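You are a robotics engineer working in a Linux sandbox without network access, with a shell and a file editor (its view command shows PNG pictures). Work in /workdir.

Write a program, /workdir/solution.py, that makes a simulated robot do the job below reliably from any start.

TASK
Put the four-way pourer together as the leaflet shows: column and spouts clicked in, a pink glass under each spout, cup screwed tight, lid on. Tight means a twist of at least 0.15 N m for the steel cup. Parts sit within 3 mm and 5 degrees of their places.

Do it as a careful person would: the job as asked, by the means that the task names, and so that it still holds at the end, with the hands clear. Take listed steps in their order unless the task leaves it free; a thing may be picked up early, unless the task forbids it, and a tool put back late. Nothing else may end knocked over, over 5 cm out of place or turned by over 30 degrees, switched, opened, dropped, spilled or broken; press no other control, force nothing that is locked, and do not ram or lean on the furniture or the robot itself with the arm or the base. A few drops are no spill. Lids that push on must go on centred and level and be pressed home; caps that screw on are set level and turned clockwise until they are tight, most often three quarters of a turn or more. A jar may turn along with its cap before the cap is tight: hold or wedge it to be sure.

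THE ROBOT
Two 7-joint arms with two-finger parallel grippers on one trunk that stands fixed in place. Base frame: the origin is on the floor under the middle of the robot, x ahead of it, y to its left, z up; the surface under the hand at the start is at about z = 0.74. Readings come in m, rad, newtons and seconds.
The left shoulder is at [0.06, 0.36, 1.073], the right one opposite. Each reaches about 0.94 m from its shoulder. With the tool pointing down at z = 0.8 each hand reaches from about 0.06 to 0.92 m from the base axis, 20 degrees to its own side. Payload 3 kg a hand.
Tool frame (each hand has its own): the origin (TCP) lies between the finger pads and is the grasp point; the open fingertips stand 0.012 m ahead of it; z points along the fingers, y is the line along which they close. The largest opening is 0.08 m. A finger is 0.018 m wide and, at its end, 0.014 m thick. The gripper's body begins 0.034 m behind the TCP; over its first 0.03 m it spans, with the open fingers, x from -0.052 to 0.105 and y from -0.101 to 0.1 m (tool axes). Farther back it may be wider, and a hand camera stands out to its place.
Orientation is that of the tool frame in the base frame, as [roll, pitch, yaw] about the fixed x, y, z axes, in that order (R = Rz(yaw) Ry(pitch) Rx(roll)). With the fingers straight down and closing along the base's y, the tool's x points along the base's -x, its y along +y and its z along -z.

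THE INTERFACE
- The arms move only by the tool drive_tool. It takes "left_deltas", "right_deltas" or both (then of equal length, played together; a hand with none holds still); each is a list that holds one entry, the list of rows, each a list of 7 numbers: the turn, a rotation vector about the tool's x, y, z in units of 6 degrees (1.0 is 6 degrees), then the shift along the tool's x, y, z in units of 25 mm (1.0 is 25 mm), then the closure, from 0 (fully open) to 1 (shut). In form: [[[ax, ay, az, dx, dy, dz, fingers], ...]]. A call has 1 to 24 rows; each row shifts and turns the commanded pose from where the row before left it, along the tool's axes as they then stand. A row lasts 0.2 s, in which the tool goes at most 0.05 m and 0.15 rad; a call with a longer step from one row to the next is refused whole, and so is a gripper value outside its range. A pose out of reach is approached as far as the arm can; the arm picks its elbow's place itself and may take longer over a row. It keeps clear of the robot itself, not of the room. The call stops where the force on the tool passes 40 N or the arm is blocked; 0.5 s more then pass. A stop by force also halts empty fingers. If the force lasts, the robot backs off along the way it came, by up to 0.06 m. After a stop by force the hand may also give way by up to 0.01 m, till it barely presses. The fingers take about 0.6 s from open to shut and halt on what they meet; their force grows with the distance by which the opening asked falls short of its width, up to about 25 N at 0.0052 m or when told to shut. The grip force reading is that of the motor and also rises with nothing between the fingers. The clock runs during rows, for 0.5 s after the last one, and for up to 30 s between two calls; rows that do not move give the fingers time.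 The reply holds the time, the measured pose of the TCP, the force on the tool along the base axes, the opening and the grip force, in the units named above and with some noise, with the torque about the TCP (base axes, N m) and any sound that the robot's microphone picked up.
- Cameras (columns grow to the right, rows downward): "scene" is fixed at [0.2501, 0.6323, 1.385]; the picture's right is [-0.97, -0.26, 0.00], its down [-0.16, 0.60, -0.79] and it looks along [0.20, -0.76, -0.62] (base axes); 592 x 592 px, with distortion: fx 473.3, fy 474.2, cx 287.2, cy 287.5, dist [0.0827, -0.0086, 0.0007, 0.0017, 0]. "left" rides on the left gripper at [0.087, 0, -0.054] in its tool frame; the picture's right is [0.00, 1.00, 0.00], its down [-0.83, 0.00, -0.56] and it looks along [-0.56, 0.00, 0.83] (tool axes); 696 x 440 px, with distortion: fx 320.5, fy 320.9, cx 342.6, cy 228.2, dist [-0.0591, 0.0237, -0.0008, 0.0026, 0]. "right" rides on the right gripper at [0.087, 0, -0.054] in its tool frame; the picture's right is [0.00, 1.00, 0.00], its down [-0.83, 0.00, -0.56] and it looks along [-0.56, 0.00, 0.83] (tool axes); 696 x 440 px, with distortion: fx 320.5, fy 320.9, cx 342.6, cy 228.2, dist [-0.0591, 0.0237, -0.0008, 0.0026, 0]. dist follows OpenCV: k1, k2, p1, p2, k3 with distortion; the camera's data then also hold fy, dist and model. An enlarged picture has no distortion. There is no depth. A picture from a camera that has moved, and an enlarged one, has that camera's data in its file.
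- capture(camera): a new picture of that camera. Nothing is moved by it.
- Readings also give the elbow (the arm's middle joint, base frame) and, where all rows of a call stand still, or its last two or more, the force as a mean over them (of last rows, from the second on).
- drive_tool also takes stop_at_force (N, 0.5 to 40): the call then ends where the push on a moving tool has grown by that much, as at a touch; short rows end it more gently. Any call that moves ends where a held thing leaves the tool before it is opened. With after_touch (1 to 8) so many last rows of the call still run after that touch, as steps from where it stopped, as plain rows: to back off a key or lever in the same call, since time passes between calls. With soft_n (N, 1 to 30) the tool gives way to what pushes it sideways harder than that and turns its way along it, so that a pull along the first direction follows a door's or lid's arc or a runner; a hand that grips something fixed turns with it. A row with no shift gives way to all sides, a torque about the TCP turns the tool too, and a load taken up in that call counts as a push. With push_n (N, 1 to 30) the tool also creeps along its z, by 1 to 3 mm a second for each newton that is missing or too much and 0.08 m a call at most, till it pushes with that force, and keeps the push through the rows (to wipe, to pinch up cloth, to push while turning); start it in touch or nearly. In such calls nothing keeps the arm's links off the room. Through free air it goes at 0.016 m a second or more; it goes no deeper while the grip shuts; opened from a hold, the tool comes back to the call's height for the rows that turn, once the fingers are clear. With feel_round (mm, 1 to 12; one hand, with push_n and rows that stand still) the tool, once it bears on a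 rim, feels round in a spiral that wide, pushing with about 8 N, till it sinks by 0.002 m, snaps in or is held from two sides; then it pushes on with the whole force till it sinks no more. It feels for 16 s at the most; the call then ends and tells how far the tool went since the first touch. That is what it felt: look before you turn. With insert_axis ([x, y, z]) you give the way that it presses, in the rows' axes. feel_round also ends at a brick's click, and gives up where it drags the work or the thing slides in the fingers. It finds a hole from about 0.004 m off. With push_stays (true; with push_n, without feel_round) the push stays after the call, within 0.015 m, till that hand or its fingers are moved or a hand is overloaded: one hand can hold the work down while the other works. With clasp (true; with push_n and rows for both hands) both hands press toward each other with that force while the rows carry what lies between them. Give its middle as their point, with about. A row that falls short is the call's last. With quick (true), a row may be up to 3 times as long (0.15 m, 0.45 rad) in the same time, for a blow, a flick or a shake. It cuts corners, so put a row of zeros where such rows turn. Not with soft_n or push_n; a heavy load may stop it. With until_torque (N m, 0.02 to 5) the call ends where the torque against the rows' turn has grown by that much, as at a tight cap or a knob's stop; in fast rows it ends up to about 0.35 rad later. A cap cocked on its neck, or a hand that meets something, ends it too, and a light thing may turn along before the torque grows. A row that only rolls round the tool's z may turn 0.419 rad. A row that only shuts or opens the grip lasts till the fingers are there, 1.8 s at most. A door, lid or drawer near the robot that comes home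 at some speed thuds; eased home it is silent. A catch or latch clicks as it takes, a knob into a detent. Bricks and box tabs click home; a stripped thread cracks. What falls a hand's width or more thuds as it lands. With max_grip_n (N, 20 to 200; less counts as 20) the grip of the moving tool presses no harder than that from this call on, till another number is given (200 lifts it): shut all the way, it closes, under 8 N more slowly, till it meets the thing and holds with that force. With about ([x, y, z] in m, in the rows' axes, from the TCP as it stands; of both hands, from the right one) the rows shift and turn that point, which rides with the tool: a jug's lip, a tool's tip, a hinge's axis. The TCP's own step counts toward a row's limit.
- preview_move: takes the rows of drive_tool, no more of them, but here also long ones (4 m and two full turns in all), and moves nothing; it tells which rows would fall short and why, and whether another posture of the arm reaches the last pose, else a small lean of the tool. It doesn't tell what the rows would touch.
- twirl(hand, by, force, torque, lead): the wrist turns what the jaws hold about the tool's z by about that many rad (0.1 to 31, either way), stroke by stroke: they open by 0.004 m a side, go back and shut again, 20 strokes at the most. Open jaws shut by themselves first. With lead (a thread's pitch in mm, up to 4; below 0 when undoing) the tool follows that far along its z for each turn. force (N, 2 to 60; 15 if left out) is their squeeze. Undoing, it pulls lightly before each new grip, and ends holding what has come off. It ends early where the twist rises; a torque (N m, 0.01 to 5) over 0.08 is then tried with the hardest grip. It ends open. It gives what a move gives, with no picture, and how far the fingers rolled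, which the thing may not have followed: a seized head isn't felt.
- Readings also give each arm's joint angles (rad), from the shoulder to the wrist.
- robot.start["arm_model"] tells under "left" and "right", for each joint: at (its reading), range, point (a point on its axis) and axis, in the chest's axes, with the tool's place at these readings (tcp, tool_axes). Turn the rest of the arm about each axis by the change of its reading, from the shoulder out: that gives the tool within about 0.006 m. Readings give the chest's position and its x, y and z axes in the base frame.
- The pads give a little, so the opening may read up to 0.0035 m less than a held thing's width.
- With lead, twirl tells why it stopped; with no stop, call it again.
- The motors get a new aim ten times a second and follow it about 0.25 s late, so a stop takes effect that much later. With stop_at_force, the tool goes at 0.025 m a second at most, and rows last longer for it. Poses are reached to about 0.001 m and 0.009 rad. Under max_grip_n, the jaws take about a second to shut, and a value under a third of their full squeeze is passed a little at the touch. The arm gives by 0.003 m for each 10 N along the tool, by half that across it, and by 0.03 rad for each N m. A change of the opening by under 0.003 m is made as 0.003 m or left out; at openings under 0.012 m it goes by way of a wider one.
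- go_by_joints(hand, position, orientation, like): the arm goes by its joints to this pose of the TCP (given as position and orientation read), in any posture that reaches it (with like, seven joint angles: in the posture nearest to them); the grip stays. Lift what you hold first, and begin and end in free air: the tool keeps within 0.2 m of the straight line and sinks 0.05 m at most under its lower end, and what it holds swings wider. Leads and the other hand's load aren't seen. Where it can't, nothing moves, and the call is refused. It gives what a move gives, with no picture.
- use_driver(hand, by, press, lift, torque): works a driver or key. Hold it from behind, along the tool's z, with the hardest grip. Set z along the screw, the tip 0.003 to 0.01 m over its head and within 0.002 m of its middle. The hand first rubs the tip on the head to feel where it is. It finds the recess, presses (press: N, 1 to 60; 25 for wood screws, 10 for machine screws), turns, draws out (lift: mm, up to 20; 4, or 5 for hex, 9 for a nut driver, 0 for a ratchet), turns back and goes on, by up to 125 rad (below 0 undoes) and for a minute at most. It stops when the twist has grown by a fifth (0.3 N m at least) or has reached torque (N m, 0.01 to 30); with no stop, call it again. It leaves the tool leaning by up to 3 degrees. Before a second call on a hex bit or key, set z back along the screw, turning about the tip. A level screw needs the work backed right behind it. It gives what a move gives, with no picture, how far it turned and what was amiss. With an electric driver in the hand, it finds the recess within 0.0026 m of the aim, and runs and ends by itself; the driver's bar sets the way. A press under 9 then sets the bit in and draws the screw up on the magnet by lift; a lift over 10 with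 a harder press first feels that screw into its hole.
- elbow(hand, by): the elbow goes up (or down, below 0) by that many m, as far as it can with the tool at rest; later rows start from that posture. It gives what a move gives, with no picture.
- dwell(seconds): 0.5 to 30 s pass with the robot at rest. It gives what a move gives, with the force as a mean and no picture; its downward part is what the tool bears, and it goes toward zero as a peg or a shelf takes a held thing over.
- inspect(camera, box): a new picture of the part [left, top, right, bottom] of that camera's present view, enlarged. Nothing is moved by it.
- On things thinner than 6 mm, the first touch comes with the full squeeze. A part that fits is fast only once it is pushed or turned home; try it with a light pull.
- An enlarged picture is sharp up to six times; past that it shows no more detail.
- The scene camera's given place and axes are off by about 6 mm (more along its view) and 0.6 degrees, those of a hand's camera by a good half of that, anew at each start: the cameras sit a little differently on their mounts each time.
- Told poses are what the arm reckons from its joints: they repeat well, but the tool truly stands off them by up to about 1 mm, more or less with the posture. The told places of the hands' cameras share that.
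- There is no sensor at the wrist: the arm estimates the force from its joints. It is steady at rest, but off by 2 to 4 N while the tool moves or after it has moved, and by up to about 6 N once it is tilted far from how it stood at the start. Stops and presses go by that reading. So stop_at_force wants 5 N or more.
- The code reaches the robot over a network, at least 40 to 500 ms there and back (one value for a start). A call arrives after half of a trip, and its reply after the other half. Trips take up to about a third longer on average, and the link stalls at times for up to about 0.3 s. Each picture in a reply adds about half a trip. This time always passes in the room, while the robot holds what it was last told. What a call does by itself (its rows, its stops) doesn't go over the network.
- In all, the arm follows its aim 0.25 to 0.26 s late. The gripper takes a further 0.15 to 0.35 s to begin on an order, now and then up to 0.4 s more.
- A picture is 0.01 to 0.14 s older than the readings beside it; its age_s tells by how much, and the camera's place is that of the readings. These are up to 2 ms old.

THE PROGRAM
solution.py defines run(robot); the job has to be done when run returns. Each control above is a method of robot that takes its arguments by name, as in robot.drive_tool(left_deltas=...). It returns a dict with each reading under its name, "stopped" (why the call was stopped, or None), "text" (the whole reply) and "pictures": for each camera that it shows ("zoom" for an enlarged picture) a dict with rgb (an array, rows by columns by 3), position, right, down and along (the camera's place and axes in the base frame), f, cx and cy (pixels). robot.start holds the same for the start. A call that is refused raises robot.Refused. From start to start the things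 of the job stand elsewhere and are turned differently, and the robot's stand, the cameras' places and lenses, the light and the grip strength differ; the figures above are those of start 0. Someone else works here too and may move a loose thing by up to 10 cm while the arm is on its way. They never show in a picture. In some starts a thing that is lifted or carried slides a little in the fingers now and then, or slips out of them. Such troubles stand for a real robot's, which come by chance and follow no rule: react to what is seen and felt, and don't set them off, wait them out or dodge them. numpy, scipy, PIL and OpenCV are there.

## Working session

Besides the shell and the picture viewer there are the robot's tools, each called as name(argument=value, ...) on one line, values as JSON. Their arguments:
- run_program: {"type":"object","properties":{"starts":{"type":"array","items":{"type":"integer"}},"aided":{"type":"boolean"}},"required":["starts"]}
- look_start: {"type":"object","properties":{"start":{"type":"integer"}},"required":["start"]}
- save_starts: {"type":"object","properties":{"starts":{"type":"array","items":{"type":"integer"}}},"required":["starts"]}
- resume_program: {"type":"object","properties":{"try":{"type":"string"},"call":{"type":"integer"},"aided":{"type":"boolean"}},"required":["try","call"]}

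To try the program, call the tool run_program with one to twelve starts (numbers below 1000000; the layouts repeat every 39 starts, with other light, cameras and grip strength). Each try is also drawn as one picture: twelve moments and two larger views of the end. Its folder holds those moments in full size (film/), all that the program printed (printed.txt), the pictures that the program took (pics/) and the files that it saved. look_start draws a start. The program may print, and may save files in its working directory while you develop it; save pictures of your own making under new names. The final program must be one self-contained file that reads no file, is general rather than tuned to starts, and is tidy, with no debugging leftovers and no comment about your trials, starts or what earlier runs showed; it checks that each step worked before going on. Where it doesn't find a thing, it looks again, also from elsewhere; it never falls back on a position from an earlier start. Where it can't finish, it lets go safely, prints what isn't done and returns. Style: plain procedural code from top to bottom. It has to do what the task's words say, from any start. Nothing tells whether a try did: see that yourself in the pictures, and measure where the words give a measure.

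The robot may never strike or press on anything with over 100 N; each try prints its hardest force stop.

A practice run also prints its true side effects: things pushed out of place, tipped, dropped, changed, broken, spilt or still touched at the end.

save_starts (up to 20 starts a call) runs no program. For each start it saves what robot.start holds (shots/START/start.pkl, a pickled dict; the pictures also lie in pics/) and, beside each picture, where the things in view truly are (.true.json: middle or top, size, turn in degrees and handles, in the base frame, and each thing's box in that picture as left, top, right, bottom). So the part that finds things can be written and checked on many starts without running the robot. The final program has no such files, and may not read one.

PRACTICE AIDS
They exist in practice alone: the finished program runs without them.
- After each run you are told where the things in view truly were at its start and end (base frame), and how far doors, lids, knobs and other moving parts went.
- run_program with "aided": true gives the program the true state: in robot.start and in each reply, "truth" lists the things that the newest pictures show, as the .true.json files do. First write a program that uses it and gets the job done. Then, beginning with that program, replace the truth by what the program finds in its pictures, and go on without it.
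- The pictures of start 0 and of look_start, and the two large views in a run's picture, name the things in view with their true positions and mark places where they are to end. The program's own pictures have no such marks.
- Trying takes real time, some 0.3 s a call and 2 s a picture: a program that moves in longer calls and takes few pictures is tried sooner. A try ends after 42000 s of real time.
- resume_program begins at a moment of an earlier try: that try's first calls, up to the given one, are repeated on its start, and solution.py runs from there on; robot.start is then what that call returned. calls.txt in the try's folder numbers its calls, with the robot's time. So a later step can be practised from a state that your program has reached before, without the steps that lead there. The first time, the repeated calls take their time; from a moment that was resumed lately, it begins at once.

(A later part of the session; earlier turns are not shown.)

run_program(starts=[212,213,214,215,216,217,218,219,220,221,222,223])

```text
start 212: the program ran to its end; ended at 869 s after 469 calls; force stops 1, the hardest at 40 N; side effects: none; picture: runs/043_start212/film.png
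truly, at the start (base frame, m): pourer foot middle [0.573, -0.197, 0.761], turned -94.0 degrees; red cross piece middle [0.646, 0.058, 0.746], turned -79.0 degrees; pink shot glass middle [0.43, -0.103, 0.772], turned 132.0 degrees; pink shot glass middle [0.665, -0.345, 0.772], turned 43.0 degrees; pink shot glass middle [0.562, -0.356, 0.772], turned 126.0 degrees; pink shot glass middle [0.553, -0.457, 0.772], turned -71.0 degrees; red lid middle [0.436, -0.517, 0.754], turned -90.0 degrees; square column middle [0.493, 0.086, 0.801], turned -90.0 degrees; spout middle [0.361, 0.125, 0.749], turned -158.0 degrees; spout middle [0.398, -0.019, 0.749], turned 155.0 degrees; spout middle [0.479, 0.223, 0.749], turned -156.0 degrees; spout middle [0.629, -0.062, 0.749], turned 87.0 degrees; steel cup middle [0.414, -0.388, 0.768], turned 144.0 degrees; pourer leaflet middle [0.89, 0.003, 0.873], turned -82.0 degrees
truly, at the end (base frame, m): pourer foot middle [0.573, -0.197, 0.761], turned -94.0 degrees; red cross piece middle [0.574, -0.196, 0.856], turned 176.0 degrees; pink shot glass middle [0.514, -0.193, 0.786], turned 126.0 degrees; pink shot glass middle [0.57, -0.257, 0.786], turned -96.0 degrees; pink shot glass middle [0.578, -0.138, 0.786], turned -171.0 degrees; pink shot glass middle [0.634, -0.201, 0.786], turned 15.0 degrees; red lid middle [0.573, -0.197, 0.938], turned 1.0 degrees; square column middle [0.573, -0.197, 0.818], turned 176.0 degrees; spout middle [0.578, -0.137, 0.861], turned 163.0 degrees; spout middle [0.57, -0.256, 0.861], turned 95.0 degrees; spout middle [0.634, -0.2, 0.861], turned 10.0 degrees; spout middle [0.514, -0.193, 0.861], turned -9.0 degrees; steel cup middle [0.573, -0.197, 0.897], turned -74.0 degrees
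The pourer is done.

start 213: the program ran to its end; ended at 1048 s after 558 calls; force stops 0; side effects: none; picture: runs/043_start213/film.png
truly, at the start (base frame, m): pourer foot middle [0.555, -0.147, 0.761], turned -90.0 degrees; red cross piece middle [0.663, 0.148, 0.746], turned -3.0 degrees; pink shot glass middle [0.585, -0.371, 0.772], turned -60.0 degrees; pink shot glass middle [0.553, -0.502, 0.772], turned -67.0 degrees; pink shot glass middle [0.393, -0.237, 0.772], turned 137.0 degrees; pink shot glass middle [0.425, -0.348, 0.772], turned 4.0 degrees; red lid middle [0.415, -0.477, 0.754], turned -13.0 degrees; square column middle [0.493, 0.136, 0.801], turned -90.0 degrees; spout middle [0.465, -0.008, 0.749], turned 154.0 degrees; spout middle [0.388, -0.004, 0.749], turned 87.0 degrees; spout middle [0.555, 0.219, 0.749], turned 152.0 degrees; spout middle [0.588, -0.012, 0.749], turned -164.0 degrees; steel cup middle [0.698, -0.372, 0.768], turned 156.0 degrees
truly, at the end (base frame, m): pourer foot middle [0.555, -0.146, 0.761], turned -90.0 degrees; red cross piece middle [0.555, -0.147, 0.856], turned 1.0 degrees; pink shot glass middle [0.555, -0.087, 0.786], turned 120.0 degrees; pink shot glass middle [0.495, -0.147, 0.786], turned 180.0 degrees; pink shot glass middle [0.556, -0.206, 0.786], turned 25.0 degrees; pink shot glass middle [0.615, -0.145, 0.786], turned 27.0 degrees; red lid middle [0.555, -0.146, 0.938], turned 103.0 degrees; square column middle [0.555, -0.146, 0.818], turned -179.0 degrees; spout middle [0.554, -0.087, 0.861], turned 166.0 degrees; spout middle [0.556, -0.207, 0.861], turned -19.0 degrees; spout middle [0.615, -0.146, 0.861], turned -165.0 degrees; spout middle [0.495, -0.148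, 0.861], turned 166.0 degrees; steel cup middle [0.555, -0.146, 0.897], turned -65.0 degrees
Trouble: the spout slipped out of the fingers
Trouble: the spout slipped out of the fingers
The pourer is done.

start 214: the program ran to its end; ended at 1019 s after 501 calls; force stops 0; side effects: none; picture: runs/043_start214/film.png
truly, at the start (base frame, m): pourer foot middle [0.341, -0.066, 0.761], turned -95.0 degrees; red cross piece middle [0.539, 0.141, 0.746], turned -83.0 degrees; pink shot glass middle [0.505, -0.063, 0.772], turned 92.0 degrees; pink shot glass middle [0.417, -0.27, 0.772], turned 152.0 degrees; pink shot glass middle [0.239, -0.289, 0.772], turned 120.0 degrees; pink shot glass middle [0.347, -0.387, 0.772], turned -120.0 degrees; red lid middle [0.49, -0.357, 0.754], turned 33.0 degrees; square column middle [0.393, 0.186, 0.801], turned -90.0 degrees; spout middle [0.411, 0.307, 0.749], turned 145.0 degrees; spout middle [0.469, 0.293, 0.749], turned 106.0 degrees; spout middle [0.278, 0.281, 0.749], turned 127.0 degrees; spout middle [0.277, 0.336, 0.749], turned 129.0 degrees; steel cup middle [0.518, -0.215, 0.768], turned 2.0 degrees; pourer leaflet middle [0.759, 0.076, 0.873], turned -87.0 degrees; shot glass middle [0.753, -0.378, 0.772], turned 164.0 degrees; shot glass middle [0.753, -0.44, 0.772], turned -159.0 degrees
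truly, at the end (base frame, m): pourer foot middle [0.326, -0.039, 0.761], turned -91.0 degrees; red cross piece middle [0.326, -0.039, 0.856], turned 180.0 degrees; pink shot glass middle [0.325, -0.1, 0.786], turned 25.0 degrees; pink shot glass middle [0.387, -0.039, 0.786], turned 129.0 degrees; pink shot glass middle [0.267, -0.039, 0.786], turned -105.0 degrees; pink shot glass middle [0.327, 0.023, 0.786], turned -53.0 degrees; red lid middle [0.326, -0.039, 0.938], turned 55.0 degrees; square column middle [0.326, -0.039, 0.818], turned -91.0 degrees; spout middle [0.386, -0.04, 0.861], turned -122.0 degrees; spout middle [0.266, -0.039, 0.861], turned -167.0 degrees; spout middle [0.326, -0.099, 0.861], turned -167.0 degrees; spout middle [0.327, 0.021, 0.861], turned -15.0 degrees; steel cup middle [0.326, -0.039, 0.897], turned -41.0 degrees
Trouble: not found: glass
The pourer is done.

start 215: the program ran to its end; ended at 1204 s after 580 calls; force stops 0; side effects: none; picture: runs/043_start215/film.png
truly, at the start (base frame, m): pourer foot middle [0.427, -0.112, 0.761], turned -86.0 degrees; red cross piece middle [0.593, 0.166, 0.746], turned -90.0 degrees; pink shot glass middle [0.339, -0.264, 0.772], turned 87.0 degrees; pink shot glass middle [0.371, -0.364, 0.772], turned -165.0 degrees; pink shot glass middle [0.602, -0.029, 0.772], turned -49.0 degrees; pink shot glass middle [0.544, -0.264, 0.772], turned -124.0 degrees; red lid middle [0.5, -0.379, 0.754], turned 54.0 degrees; square column middle [0.443, 0.186, 0.801], turned -90.0 degrees; spout middle [0.495, 0.028, 0.749], turned -105.0 degrees; spout middle [0.57, 0.059, 0.749], turned 91.0 degrees; spout middle [0.344, 0.17, 0.749], turned 6.0 degrees; spout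 middle [0.483, 0.243, 0.749], turned 178.0 degrees; steel cup middle [0.68, -0.393, 0.768], turned -9.0 degrees; pourer leaflet middle [0.809, 0.108, 0.873], turned -82.0 degrees; shot glass middle [0.803, -0.254, 0.772], turned 90.0 degrees
truly, at the end (base frame, m): pourer foot middle [0.427, -0.112, 0.761], turned -86.0 degrees; red cross piece middle [0.427, -0.112, 0.856], turned 94.0 degrees; pink shot glass middle [0.423, -0.05, 0.786], turned 159.0 degrees; pink shot glass middle [0.488, -0.107, 0.786], turned -139.0 degrees; pink shot glass middle [0.431, -0.172, 0.786], turned -136.0 degrees; pink shot glass middle [0.367, -0.116, 0.786], turned 5.0 degrees; red lid middle [0.427, -0.111, 0.938], turned 84.0 degrees; square column middle [0.427, -0.112, 0.818], turned -176.0 degrees; spout middle [0.487, -0.108, 0.861], turned -10.0 degrees; spout middle [0.367, -0.116, 0.861], turned -167.0 degrees; spout middle [0.431, -0.172, 0.861], turned 35.0 degrees; spout middle [0.423, -0.052, 0.861], turned 42.0 degrees; steel cup middle [0.427, -0.112, 0.897], turned 169.0 degrees
Trouble: the glass slipped out of the fingers
Trouble: the glass slipped out of the fingers
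The pourer is done.

start 216: the program ran to its end; ended at 896 s after 500 calls; force stops 0; side effects: none; picture: runs/043_start216/film.png
truly, at the start (base frame, m): pourer foot middle [0.459, -0.137, 0.761], turned 91.0 degrees; red cross piece middle [0.636, 0.133, 0.746], turned 21.0 degrees; pink shot glass middle [0.479, -0.282, 0.772], turned 105.0 degrees; pink shot glass middle [0.504, -0.362, 0.772], turned 83.0 degrees; pink shot glass middle [0.403, -0.52, 0.772], turned 99.0 degrees; pink shot glass middle [0.608, -0.05, 0.772], turned 69.0 degrees; red lid middle [0.384, -0.364, 0.754], turned -156.0 degrees; square column middle [0.443, 0.136, 0.801], turned -90.0 degrees; spout middle [0.511, 0.272, 0.749], turned 30.0 degrees; spout middle [0.394, 0.244, 0.749], turned 112.0 degrees; spout middle [0.322, -0.073, 0.749], turned 132.0 degrees; spout middle [0.69, -0.028, 0.749], turned 113.0 degrees; steel cup middle [0.65, -0.306, 0.768], turned -150.0 degrees; pourer leaflet middle [0.853, 0.043, 0.873], turned -88.0 degrees
truly, at the end (base frame, m): pourer foot middle [0.458, -0.138, 0.761], turned 90.0 degrees; red cross piece middle [0.458, -0.137, 0.856], turned 0.0 degrees; pink shot glass middle [0.398, -0.137, 0.786], turned -166.0 degrees; pink shot glass middle [0.458, -0.078, 0.786], turned -119.0 degrees; pink shot glass middle [0.519, -0.137, 0.786], turned 77.0 degrees; pink shot glass middle [0.459, -0.197, 0.786], turned 50.0 degrees; red lid middle [0.458, -0.137, 0.938], turned -153.0 degrees; square column middle [0.458, -0.138, 0.818], turned -180.0 degrees; spout middle [0.398, -0.138, 0.861], turned -98.0 degrees; spout middle [0.459, -0.197, 0.861], turned -166.0 degrees; spout middle [0.458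, -0.077, 0.861], turned -75.0 degrees; spout middle [0.518, -0.137, 0.861], turned -120.0 degrees; steel cup middle [0.458, -0.138, 0.897], turned -132.0 degrees
The pourer is done.

start 217: the program ran to its end; ended at 901 s after 491 calls; force stops 0; side effects: none; picture: runs/043_start217/film.png
truly, at the start (base frame, m): pourer foot middle [0.482, -0.044, 0.761], turned 155.0 degrees; red cross piece middle [0.654, 0.229, 0.746], turned -119.0 degrees; pink shot glass middle [0.454, -0.221, 0.772], turned -138.0 degrees; pink shot glass middle [0.757, -0.254, 0.772], turned 28.0 degrees; pink shot glass middle [0.577, -0.231, 0.772], turned -10.0 degrees; pink shot glass middle [0.523, -0.464, 0.772], turned 132.0 degrees; red lid middle [0.485, -0.351, 0.754], turned -70.0 degrees; square column middle [0.493, 0.186, 0.801], turned -90.0 degrees; spout middle [0.711, -0.079, 0.749], turned 28.0 degrees; spout middle [0.493, 0.328, 0.749], turned 64.0 degrees; spout middle [0.352, 0.244, 0.749], turned 132.0 degrees; spout middle [0.659, 0.014, 0.749], turned 19.0 degrees; steel cup middle [0.69, -0.427, 0.768], turned 111.0 degrees
truly, at the end (base frame, m): pourer foot middle [0.482, -0.043, 0.761], turned 155.0 degrees; red cross piece middle [0.482, -0.044, 0.856], turned -115.0 degrees; pink shot glass middle [0.428, -0.017, 0.786], turned 39.0 degrees; pink shot glass middle [0.457, -0.098, 0.786], turned 92.0 degrees; pink shot glass middle [0.508, 0.01, 0.786], turned 8.0 degrees; pink shot glass middle [0.537, -0.068, 0.786], turned 40.0 degrees; red lid middle [0.483, -0.043, 0.938], turned -26.0 degrees; square column middle [0.482, -0.043, 0.818], turned -115.0 degrees; spout middle [0.508, 0.011, 0.861], turned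 50.0 degrees; spout middle [0.428, -0.018, 0.861], turned -146.0 degrees; spout middle [0.457, -0.098, 0.861], turned 169.0 degrees; spout middle [0.537, -0.069, 0.861], turned 59.0 degrees; steel cup middle [0.482, -0.043, 0.897], turned 110.0 degrees
The pourer is done.

start 218: the program ran to its end; ended at 1037 s after 580 calls; force stops 0; side effects: none; picture: runs/043_start218/film.png
truly, at the start (base frame, m): pourer foot middle [0.583, -0.184, 0.761], turned -90.0 degrees; red cross piece middle [0.624, 0.122, 0.746], turned -7.0 degrees; pink shot glass middle [0.435, -0.351, 0.772], turned 169.0 degrees; pink shot glass middle [0.431, -0.491, 0.772], turned -110.0 degrees; pink shot glass middle [0.719, -0.059, 0.772], turned 33.0 degrees; pink shot glass middle [0.615, -0.396, 0.772], turned 174.0 degrees; red lid middle [0.731, -0.439, 0.754], turned -94.0 degrees; square column middle [0.493, 0.086, 0.801], turned -90.0 degrees; spout middle [0.741, 0.05, 0.749], turned 97.0 degrees; spout middle [0.444, -0.134, 0.749], turned 91.0 degrees; spout middle [0.57, -0.04, 0.749], turned -180.0 degrees; spout middle [0.65, -0.053, 0.749], turned 171.0 degrees; steel cup middle [0.713, -0.355, 0.768], turned -19.0 degrees
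truly, at the end (base frame, m): pourer foot middle [0.583, -0.184, 0.761], turned -90.0 degrees; red cross piece middle [0.583, -0.183, 0.856], turned -90.0 degrees; pink shot glass middle [0.583, -0.123, 0.786], turned -102.0 degrees; pink shot glass middle [0.644, -0.183, 0.786], turned -43.0 degrees; pink shot glass middle [0.584, -0.244, 0.786], turned 122.0 degrees; pink shot glass middle [0.523, -0.184, 0.786], turned -6.0 degrees; red lid middle [0.583, -0.184, 0.938], turned -71.0 degrees; square column middle [0.583, -0.184, 0.818], turned -89.0 degrees; spout middle [0.583, -0.123, 0.861], turned 83.0 degrees; spout middle [0.643, -0.183, 0.861], turned -58.0 degrees; spout middle [0.523, -0.184, 0.861], turned -107.0 degrees; spout middle [0.583, -0.243, 0.861], turned 142.0 degrees; steel cup middle [0.583, -0.184, 0.897], turned 138.0 degrees
Trouble: the spout isn't where it was
Trouble: the spout slipped out of the fingers
The pourer is done.

start 219: the program ran to its end; ended at 883 s after 441 calls; force stops 0; side effects: none; picture: runs/043_start219/film.png
truly, at the start (base frame, m): pourer foot middle [0.685, -0.111, 0.761], turned -85.0 degrees; red cross piece middle [0.761, 0.123, 0.746], turned 84.0 degrees; pink shot glass middle [0.816, -0.425, 0.772], turned 59.0 degrees; pink shot glass middle [0.496, -0.092, 0.772], turned -4.0 degrees; pink shot glass middle [0.634, -0.37, 0.772], turned -85.0 degrees; pink shot glass middle [0.563, -0.318, 0.772], turned 78.0 degrees; red lid middle [0.796, -0.323, 0.754], turned 23.0 degrees; square column middle [0.593, 0.186, 0.801], turned -90.0 degrees; spout middle [0.609, 0.058, 0.749], turned 104.0 degrees; spout middle [0.486, 0.313, 0.749], turned 72.0 degrees; spout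 middle [0.611, 0.293, 0.749], turned 39.0 degrees; spout middle [0.678, 0.265, 0.749], turned -150.0 degrees; steel cup middle [0.467, -0.212, 0.768], turned 168.0 degrees
truly, at the end (base frame, m): pourer foot middle [0.685, -0.111, 0.761], turned -85.0 degrees; red cross piece middle [0.684, -0.112, 0.856], turned 95.0 degrees; pink shot glass middle [0.689, -0.171, 0.786], turned -162.0 degrees; pink shot glass middle [0.624, -0.117, 0.786], turned 44.0 degrees; pink shot glass middle [0.68, -0.052, 0.786], turned 31.0 degrees; pink shot glass middle [0.745, -0.106, 0.786], turned 104.0 degrees; red lid middle [0.685, -0.111, 0.938], turned 48.0 degrees; square column middle [0.685, -0.111, 0.818], turned -175.0 degrees; spout middle [0.744, -0.107, 0.861], turned 146.0 degrees; spout middle [0.69, -0.171, 0.861], turned 128.0 degrees; spout middle [0.679, -0.052, 0.861], turned 65.0 degrees; spout middle [0.625, -0.117, 0.861], turned 131.0 degrees; steel cup middle [0.685, -0.111, 0.897], turned -64.0 degrees
The pourer is done.

start 220: the program ran to its end; ended at 1041 s after 528 calls; force stops 0; side effects: none; picture: runs/043_start220/film.png
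truly, at the start (base frame, m): pourer foot middle [0.541, -0.139, 0.761], turned -83.0 degrees; red cross piece middle [0.66, 0.092, 0.746], turned 0.0 degrees; pink shot glass middle [0.648, -0.305, 0.772], turned 126.0 degrees; pink shot glass middle [0.529, -0.351, 0.772], turned -143.0 degrees; pink shot glass middle [0.636, -0.377, 0.772], turned 0.0 degrees; pink shot glass middle [0.438, -0.309, 0.772], turned 127.0 degrees; red lid middle [0.726, -0.502, 0.754], turned -106.0 degrees; square column middle [0.543, 0.136, 0.801], turned -90.0 degrees; spout middle [0.587, 0.207, 0.749], turned -6.0 degrees; spout middle [0.585, 0.273, 0.749], turned 147.0 degrees; spout middle [0.436, 0.241, 0.749], turned 174.0 degrees; spout middle [0.525, 0.014, 0.749], turned 122.0 degrees; steel cup middle [0.793, -0.389, 0.768], turned 46.0 degrees
truly, at the end (base frame, m): pourer foot middle [0.54, -0.139, 0.761], turned -83.0 degrees; red cross piece middle [0.539, -0.139, 0.856], turned -84.0 degrees; pink shot glass middle [0.48, -0.145, 0.786], turned 130.0 degrees; pink shot glass middle [0.532, -0.079, 0.786], turned -26.0 degrees; pink shot glass middle [0.6, -0.132, 0.786], turned 96.0 degrees; pink shot glass middle [0.547, -0.199, 0.786], turned 44.0 degrees; red lid middle [0.54, -0.139, 0.938], turned 15.0 degrees; square column middle [0.54, -0.139, 0.818], turned -84.0 degrees; spout middle [0.546, -0.199, 0.861], turned 126.0 degrees; spout middle [0.533, -0.08, 0.861], turned 65.0 degrees; spout middle [0.599, -0.133, 0.861], turned -48.0 degrees; spout middle [0.48, -0.146, 0.861], turned 87.0 degrees; steel cup middle [0.54, -0.139, 0.897], turned 152.0 degrees
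Trouble: the glass slipped out of the fingers
The pourer is done.

start 221: the program ran to its end; ended at 891 s after 470 calls; force stops 0; side effects: none; picture: runs/043_start221/film.png
truly, at the start (base frame, m): pourer foot middle [0.666, -0.059, 0.761], turned 89.0 degrees; red cross piece middle [0.671, 0.248, 0.746], turned -173.0 degrees; pink shot glass middle [0.517, -0.194, 0.772], turned 94.0 degrees; pink shot glass middle [0.766, -0.402, 0.772], turned 131.0 degrees; pink shot glass middle [0.727, -0.303, 0.772], turned 47.0 degrees; pink shot glass middle [0.484, -0.294, 0.772], turned -16.0 degrees; red lid middle [0.575, -0.357, 0.754], turned -151.0 degrees; square column middle [0.543, 0.186, 0.801], turned -90.0 degrees; spout middle [0.412, 0.24, 0.749], turned 67.0 degrees; spout middle [0.42, 0.315, 0.749], turned 54.0 degrees; spout middle [0.414, 0.06, 0.749], turned 171.0 degrees; spout middle [0.582, 0.117, 0.749], turned -166.0 degrees; steel cup middle [0.642, -0.24, 0.768], turned 97.0 degrees; pourer leaflet middle [0.919, 0.058, 0.873], turned -89.0 degrees; shot glass middle [0.903, -0.378, 0.772], turned 164.0 degrees; shot glass middle [0.903, -0.316, 0.772], turned 127.0 degrees
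truly, at the end (base frame, m): pourer foot middle [0.666, -0.059, 0.761], turned 89.0 degrees; red cross piece middle [0.666, -0.06, 0.856], turned 179.0 degrees; pink shot glass middle [0.669, 0.001, 0.786], turned 112.0 degrees; pink shot glass middle [0.606, -0.058, 0.786], turned 15.0 degrees; pink shot glass middle [0.666, -0.119, 0.786], turned 22.0 degrees; pink shot glass middle [0.727, -0.061, 0.786], turned -85.0 degrees; red lid middle [0.666, -0.059, 0.938], turned -128.0 degrees; square column middle [0.666, -0.059, 0.818], turned 179.0 degrees; spout middle [0.665, -0.12, 0.861], turned 59.0 degrees; spout middle [0.607, -0.058, 0.861], turned -150.0 degrees; spout middle [0.726, -0.061, 0.861], turned -168.0 degrees; spout middle [0.668, 0.0, 0.861], turned 98.0 degrees; steel cup middle [0.666, -0.059, 0.897], turned 39.0 degrees
The pourer is done.

start 222: the program ran to its end; ended at 879 s after 488 calls; force stops 0; side effects: none; picture: runs/043_start222/film.png
truly, at the start (base frame, m): pourer foot middle [0.634, -0.033, 0.761], turned 85.0 degrees; red cross piece middle [0.67, 0.244, 0.746], turned -91.0 degrees; pink shot glass middle [0.475, 0.058, 0.772], turned -8.0 degrees; pink shot glass middle [0.79, -0.26, 0.772], turned 10.0 degrees; pink shot glass middle [0.554, -0.204, 0.772], turned -115.0 degrees; pink shot glass middle [0.439, -0.042, 0.772], turned 154.0 degrees; red lid middle [0.683, -0.28, 0.754], turned -145.0 degrees; square column middle [0.543, 0.186, 0.801], turned -90.0 degrees; spout middle [0.509, 0.28, 0.749], turned -100.0 degrees; spout middle [0.402, 0.279, 0.749], turned 176.0 degrees; spout middle [0.612, 0.125, 0.749], turned 129.0 degrees; spout middle [0.412, 0.072, 0.749],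 turned -161.0 degrees; steel cup middle [0.806, -0.415, 0.768], turned 1.0 degrees; pourer leaflet middle [0.929, 0.076, 0.873], turned -81.0 degrees; shot glass middle [0.903, -0.378, 0.772], turned 164.0 degrees; shot glass middle [0.903, -0.316, 0.772], turned 127.0 degrees
truly, at the end (base frame, m): pourer foot middle [0.634, -0.033, 0.761], turned 85.0 degrees; red cross piece middle [0.633, -0.033, 0.856], turned -95.0 degrees; pink shot glass middle [0.639, 0.027, 0.786], turned 8.0 degrees; pink shot glass middle [0.628, -0.092, 0.786], turned 49.0 degrees; pink shot glass middle [0.574, -0.027, 0.786], turned -9.0 degrees; pink shot glass middle [0.694, -0.038, 0.786], turned 125.0 degrees; red lid middle [0.634, -0.033, 0.938], turned -107.0 degrees; square column middle [0.634, -0.033, 0.818], turned -95.0 degrees; spout middle [0.693, -0.039, 0.861], turned 166.0 degrees; spout middle [0.628, -0.093, 0.861], turned -154.0 degrees; spout middle [0.639, 0.026, 0.861], turned -155.0 degrees; spout middle [0.574, -0.028, 0.861], turned -127.0 degrees; steel cup middle [0.634, -0.033, 0.897], turned 38.0 degrees
The pourer is done.

start 223: the program ran to its end; ended at 861 s after 475 calls; force stops 0; side effects: none; picture: runs/043_start223/film.png
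truly, at the start (base frame, m): pourer foot middle [0.621, -0.205, 0.761], turned -176.0 degrees; red cross piece middle [0.637, 0.059, 0.746], turned 2.0 degrees; pink shot glass middle [0.479, -0.084, 0.772], turned -98.0 degrees; pink shot glass middle [0.48, -0.373, 0.772], turned -50.0 degrees; pink shot glass middle [0.455, -0.277, 0.772], turned 128.0 degrees; pink shot glass middle [0.607, -0.384, 0.772], turned 95.0 degrees; red lid middle [0.488, -0.491, 0.754], turned 150.0 degrees; square column middle [0.493, 0.136, 0.801], turned -90.0 degrees; spout middle [0.376, 0.165, 0.749], turned -128.0 degrees; spout middle [0.559, 0.196, 0.749], turned 1.0 degrees; spout middle [0.395, -0.045, 0.749], turned 110.0 degrees; spout middle [0.727, -0.053, 0.749], turned -101.0 degrees; steel cup middle [0.376, -0.151, 0.768], turned -144.0 degrees; pourer leaflet middle [0.904, -0.004, 0.873], turned -90.0 degrees
truly, at the end (base frame, m): pourer foot middle [0.621, -0.205, 0.761], turned -176.0 degrees; red cross piece middle [0.621, -0.205, 0.856], turned 94.0 degrees; pink shot glass middle [0.68, -0.201, 0.786], turned -72.0 degrees; pink shot glass middle [0.625, -0.264, 0.786], turned -92.0 degrees; pink shot glass middle [0.56, -0.21, 0.786], turned 153.0 degrees; pink shot glass middle [0.616, -0.145, 0.786], turned -148.0 degrees; red lid middle [0.621, -0.205, 0.938], turned -90.0 degrees; square column middle [0.621, -0.205, 0.818], turned -175.0 degrees; spout middle [0.561, -0.21, 0.861], turned -88.0 degrees; spout middle [0.681, -0.201, 0.861], turned -118.0 degrees; spout middle [0.625, -0.265, 0.861], turned 63.0 degrees; spout middle [0.617, -0.146, 0.861], turned 16.0 degrees; steel cup middle [0.621, -0.205, 0.897], turned -132.0 degrees
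The pourer is done.
```

```bash
cd /workdir/runs/043_start212 && grep -n -i -E 'stop' calls.txt | grep -v 'stop_at_force' | cut -c1-400 | head; echo ----; head -5 calls.txt | cut -c1-300; echo; grep -n -E 'twirl|push_n|until_torque' calls.txt | cut -c1-260 | head -60
```

```text
----
1 2.1 s go_by_joints
2 3.9 s go_by_joints
3 4.0 s capture
4 6.3 s go_by_joints
5 6.4 s capture

343:343 617.2 s twirl
344:344 664.5 s twirl
```

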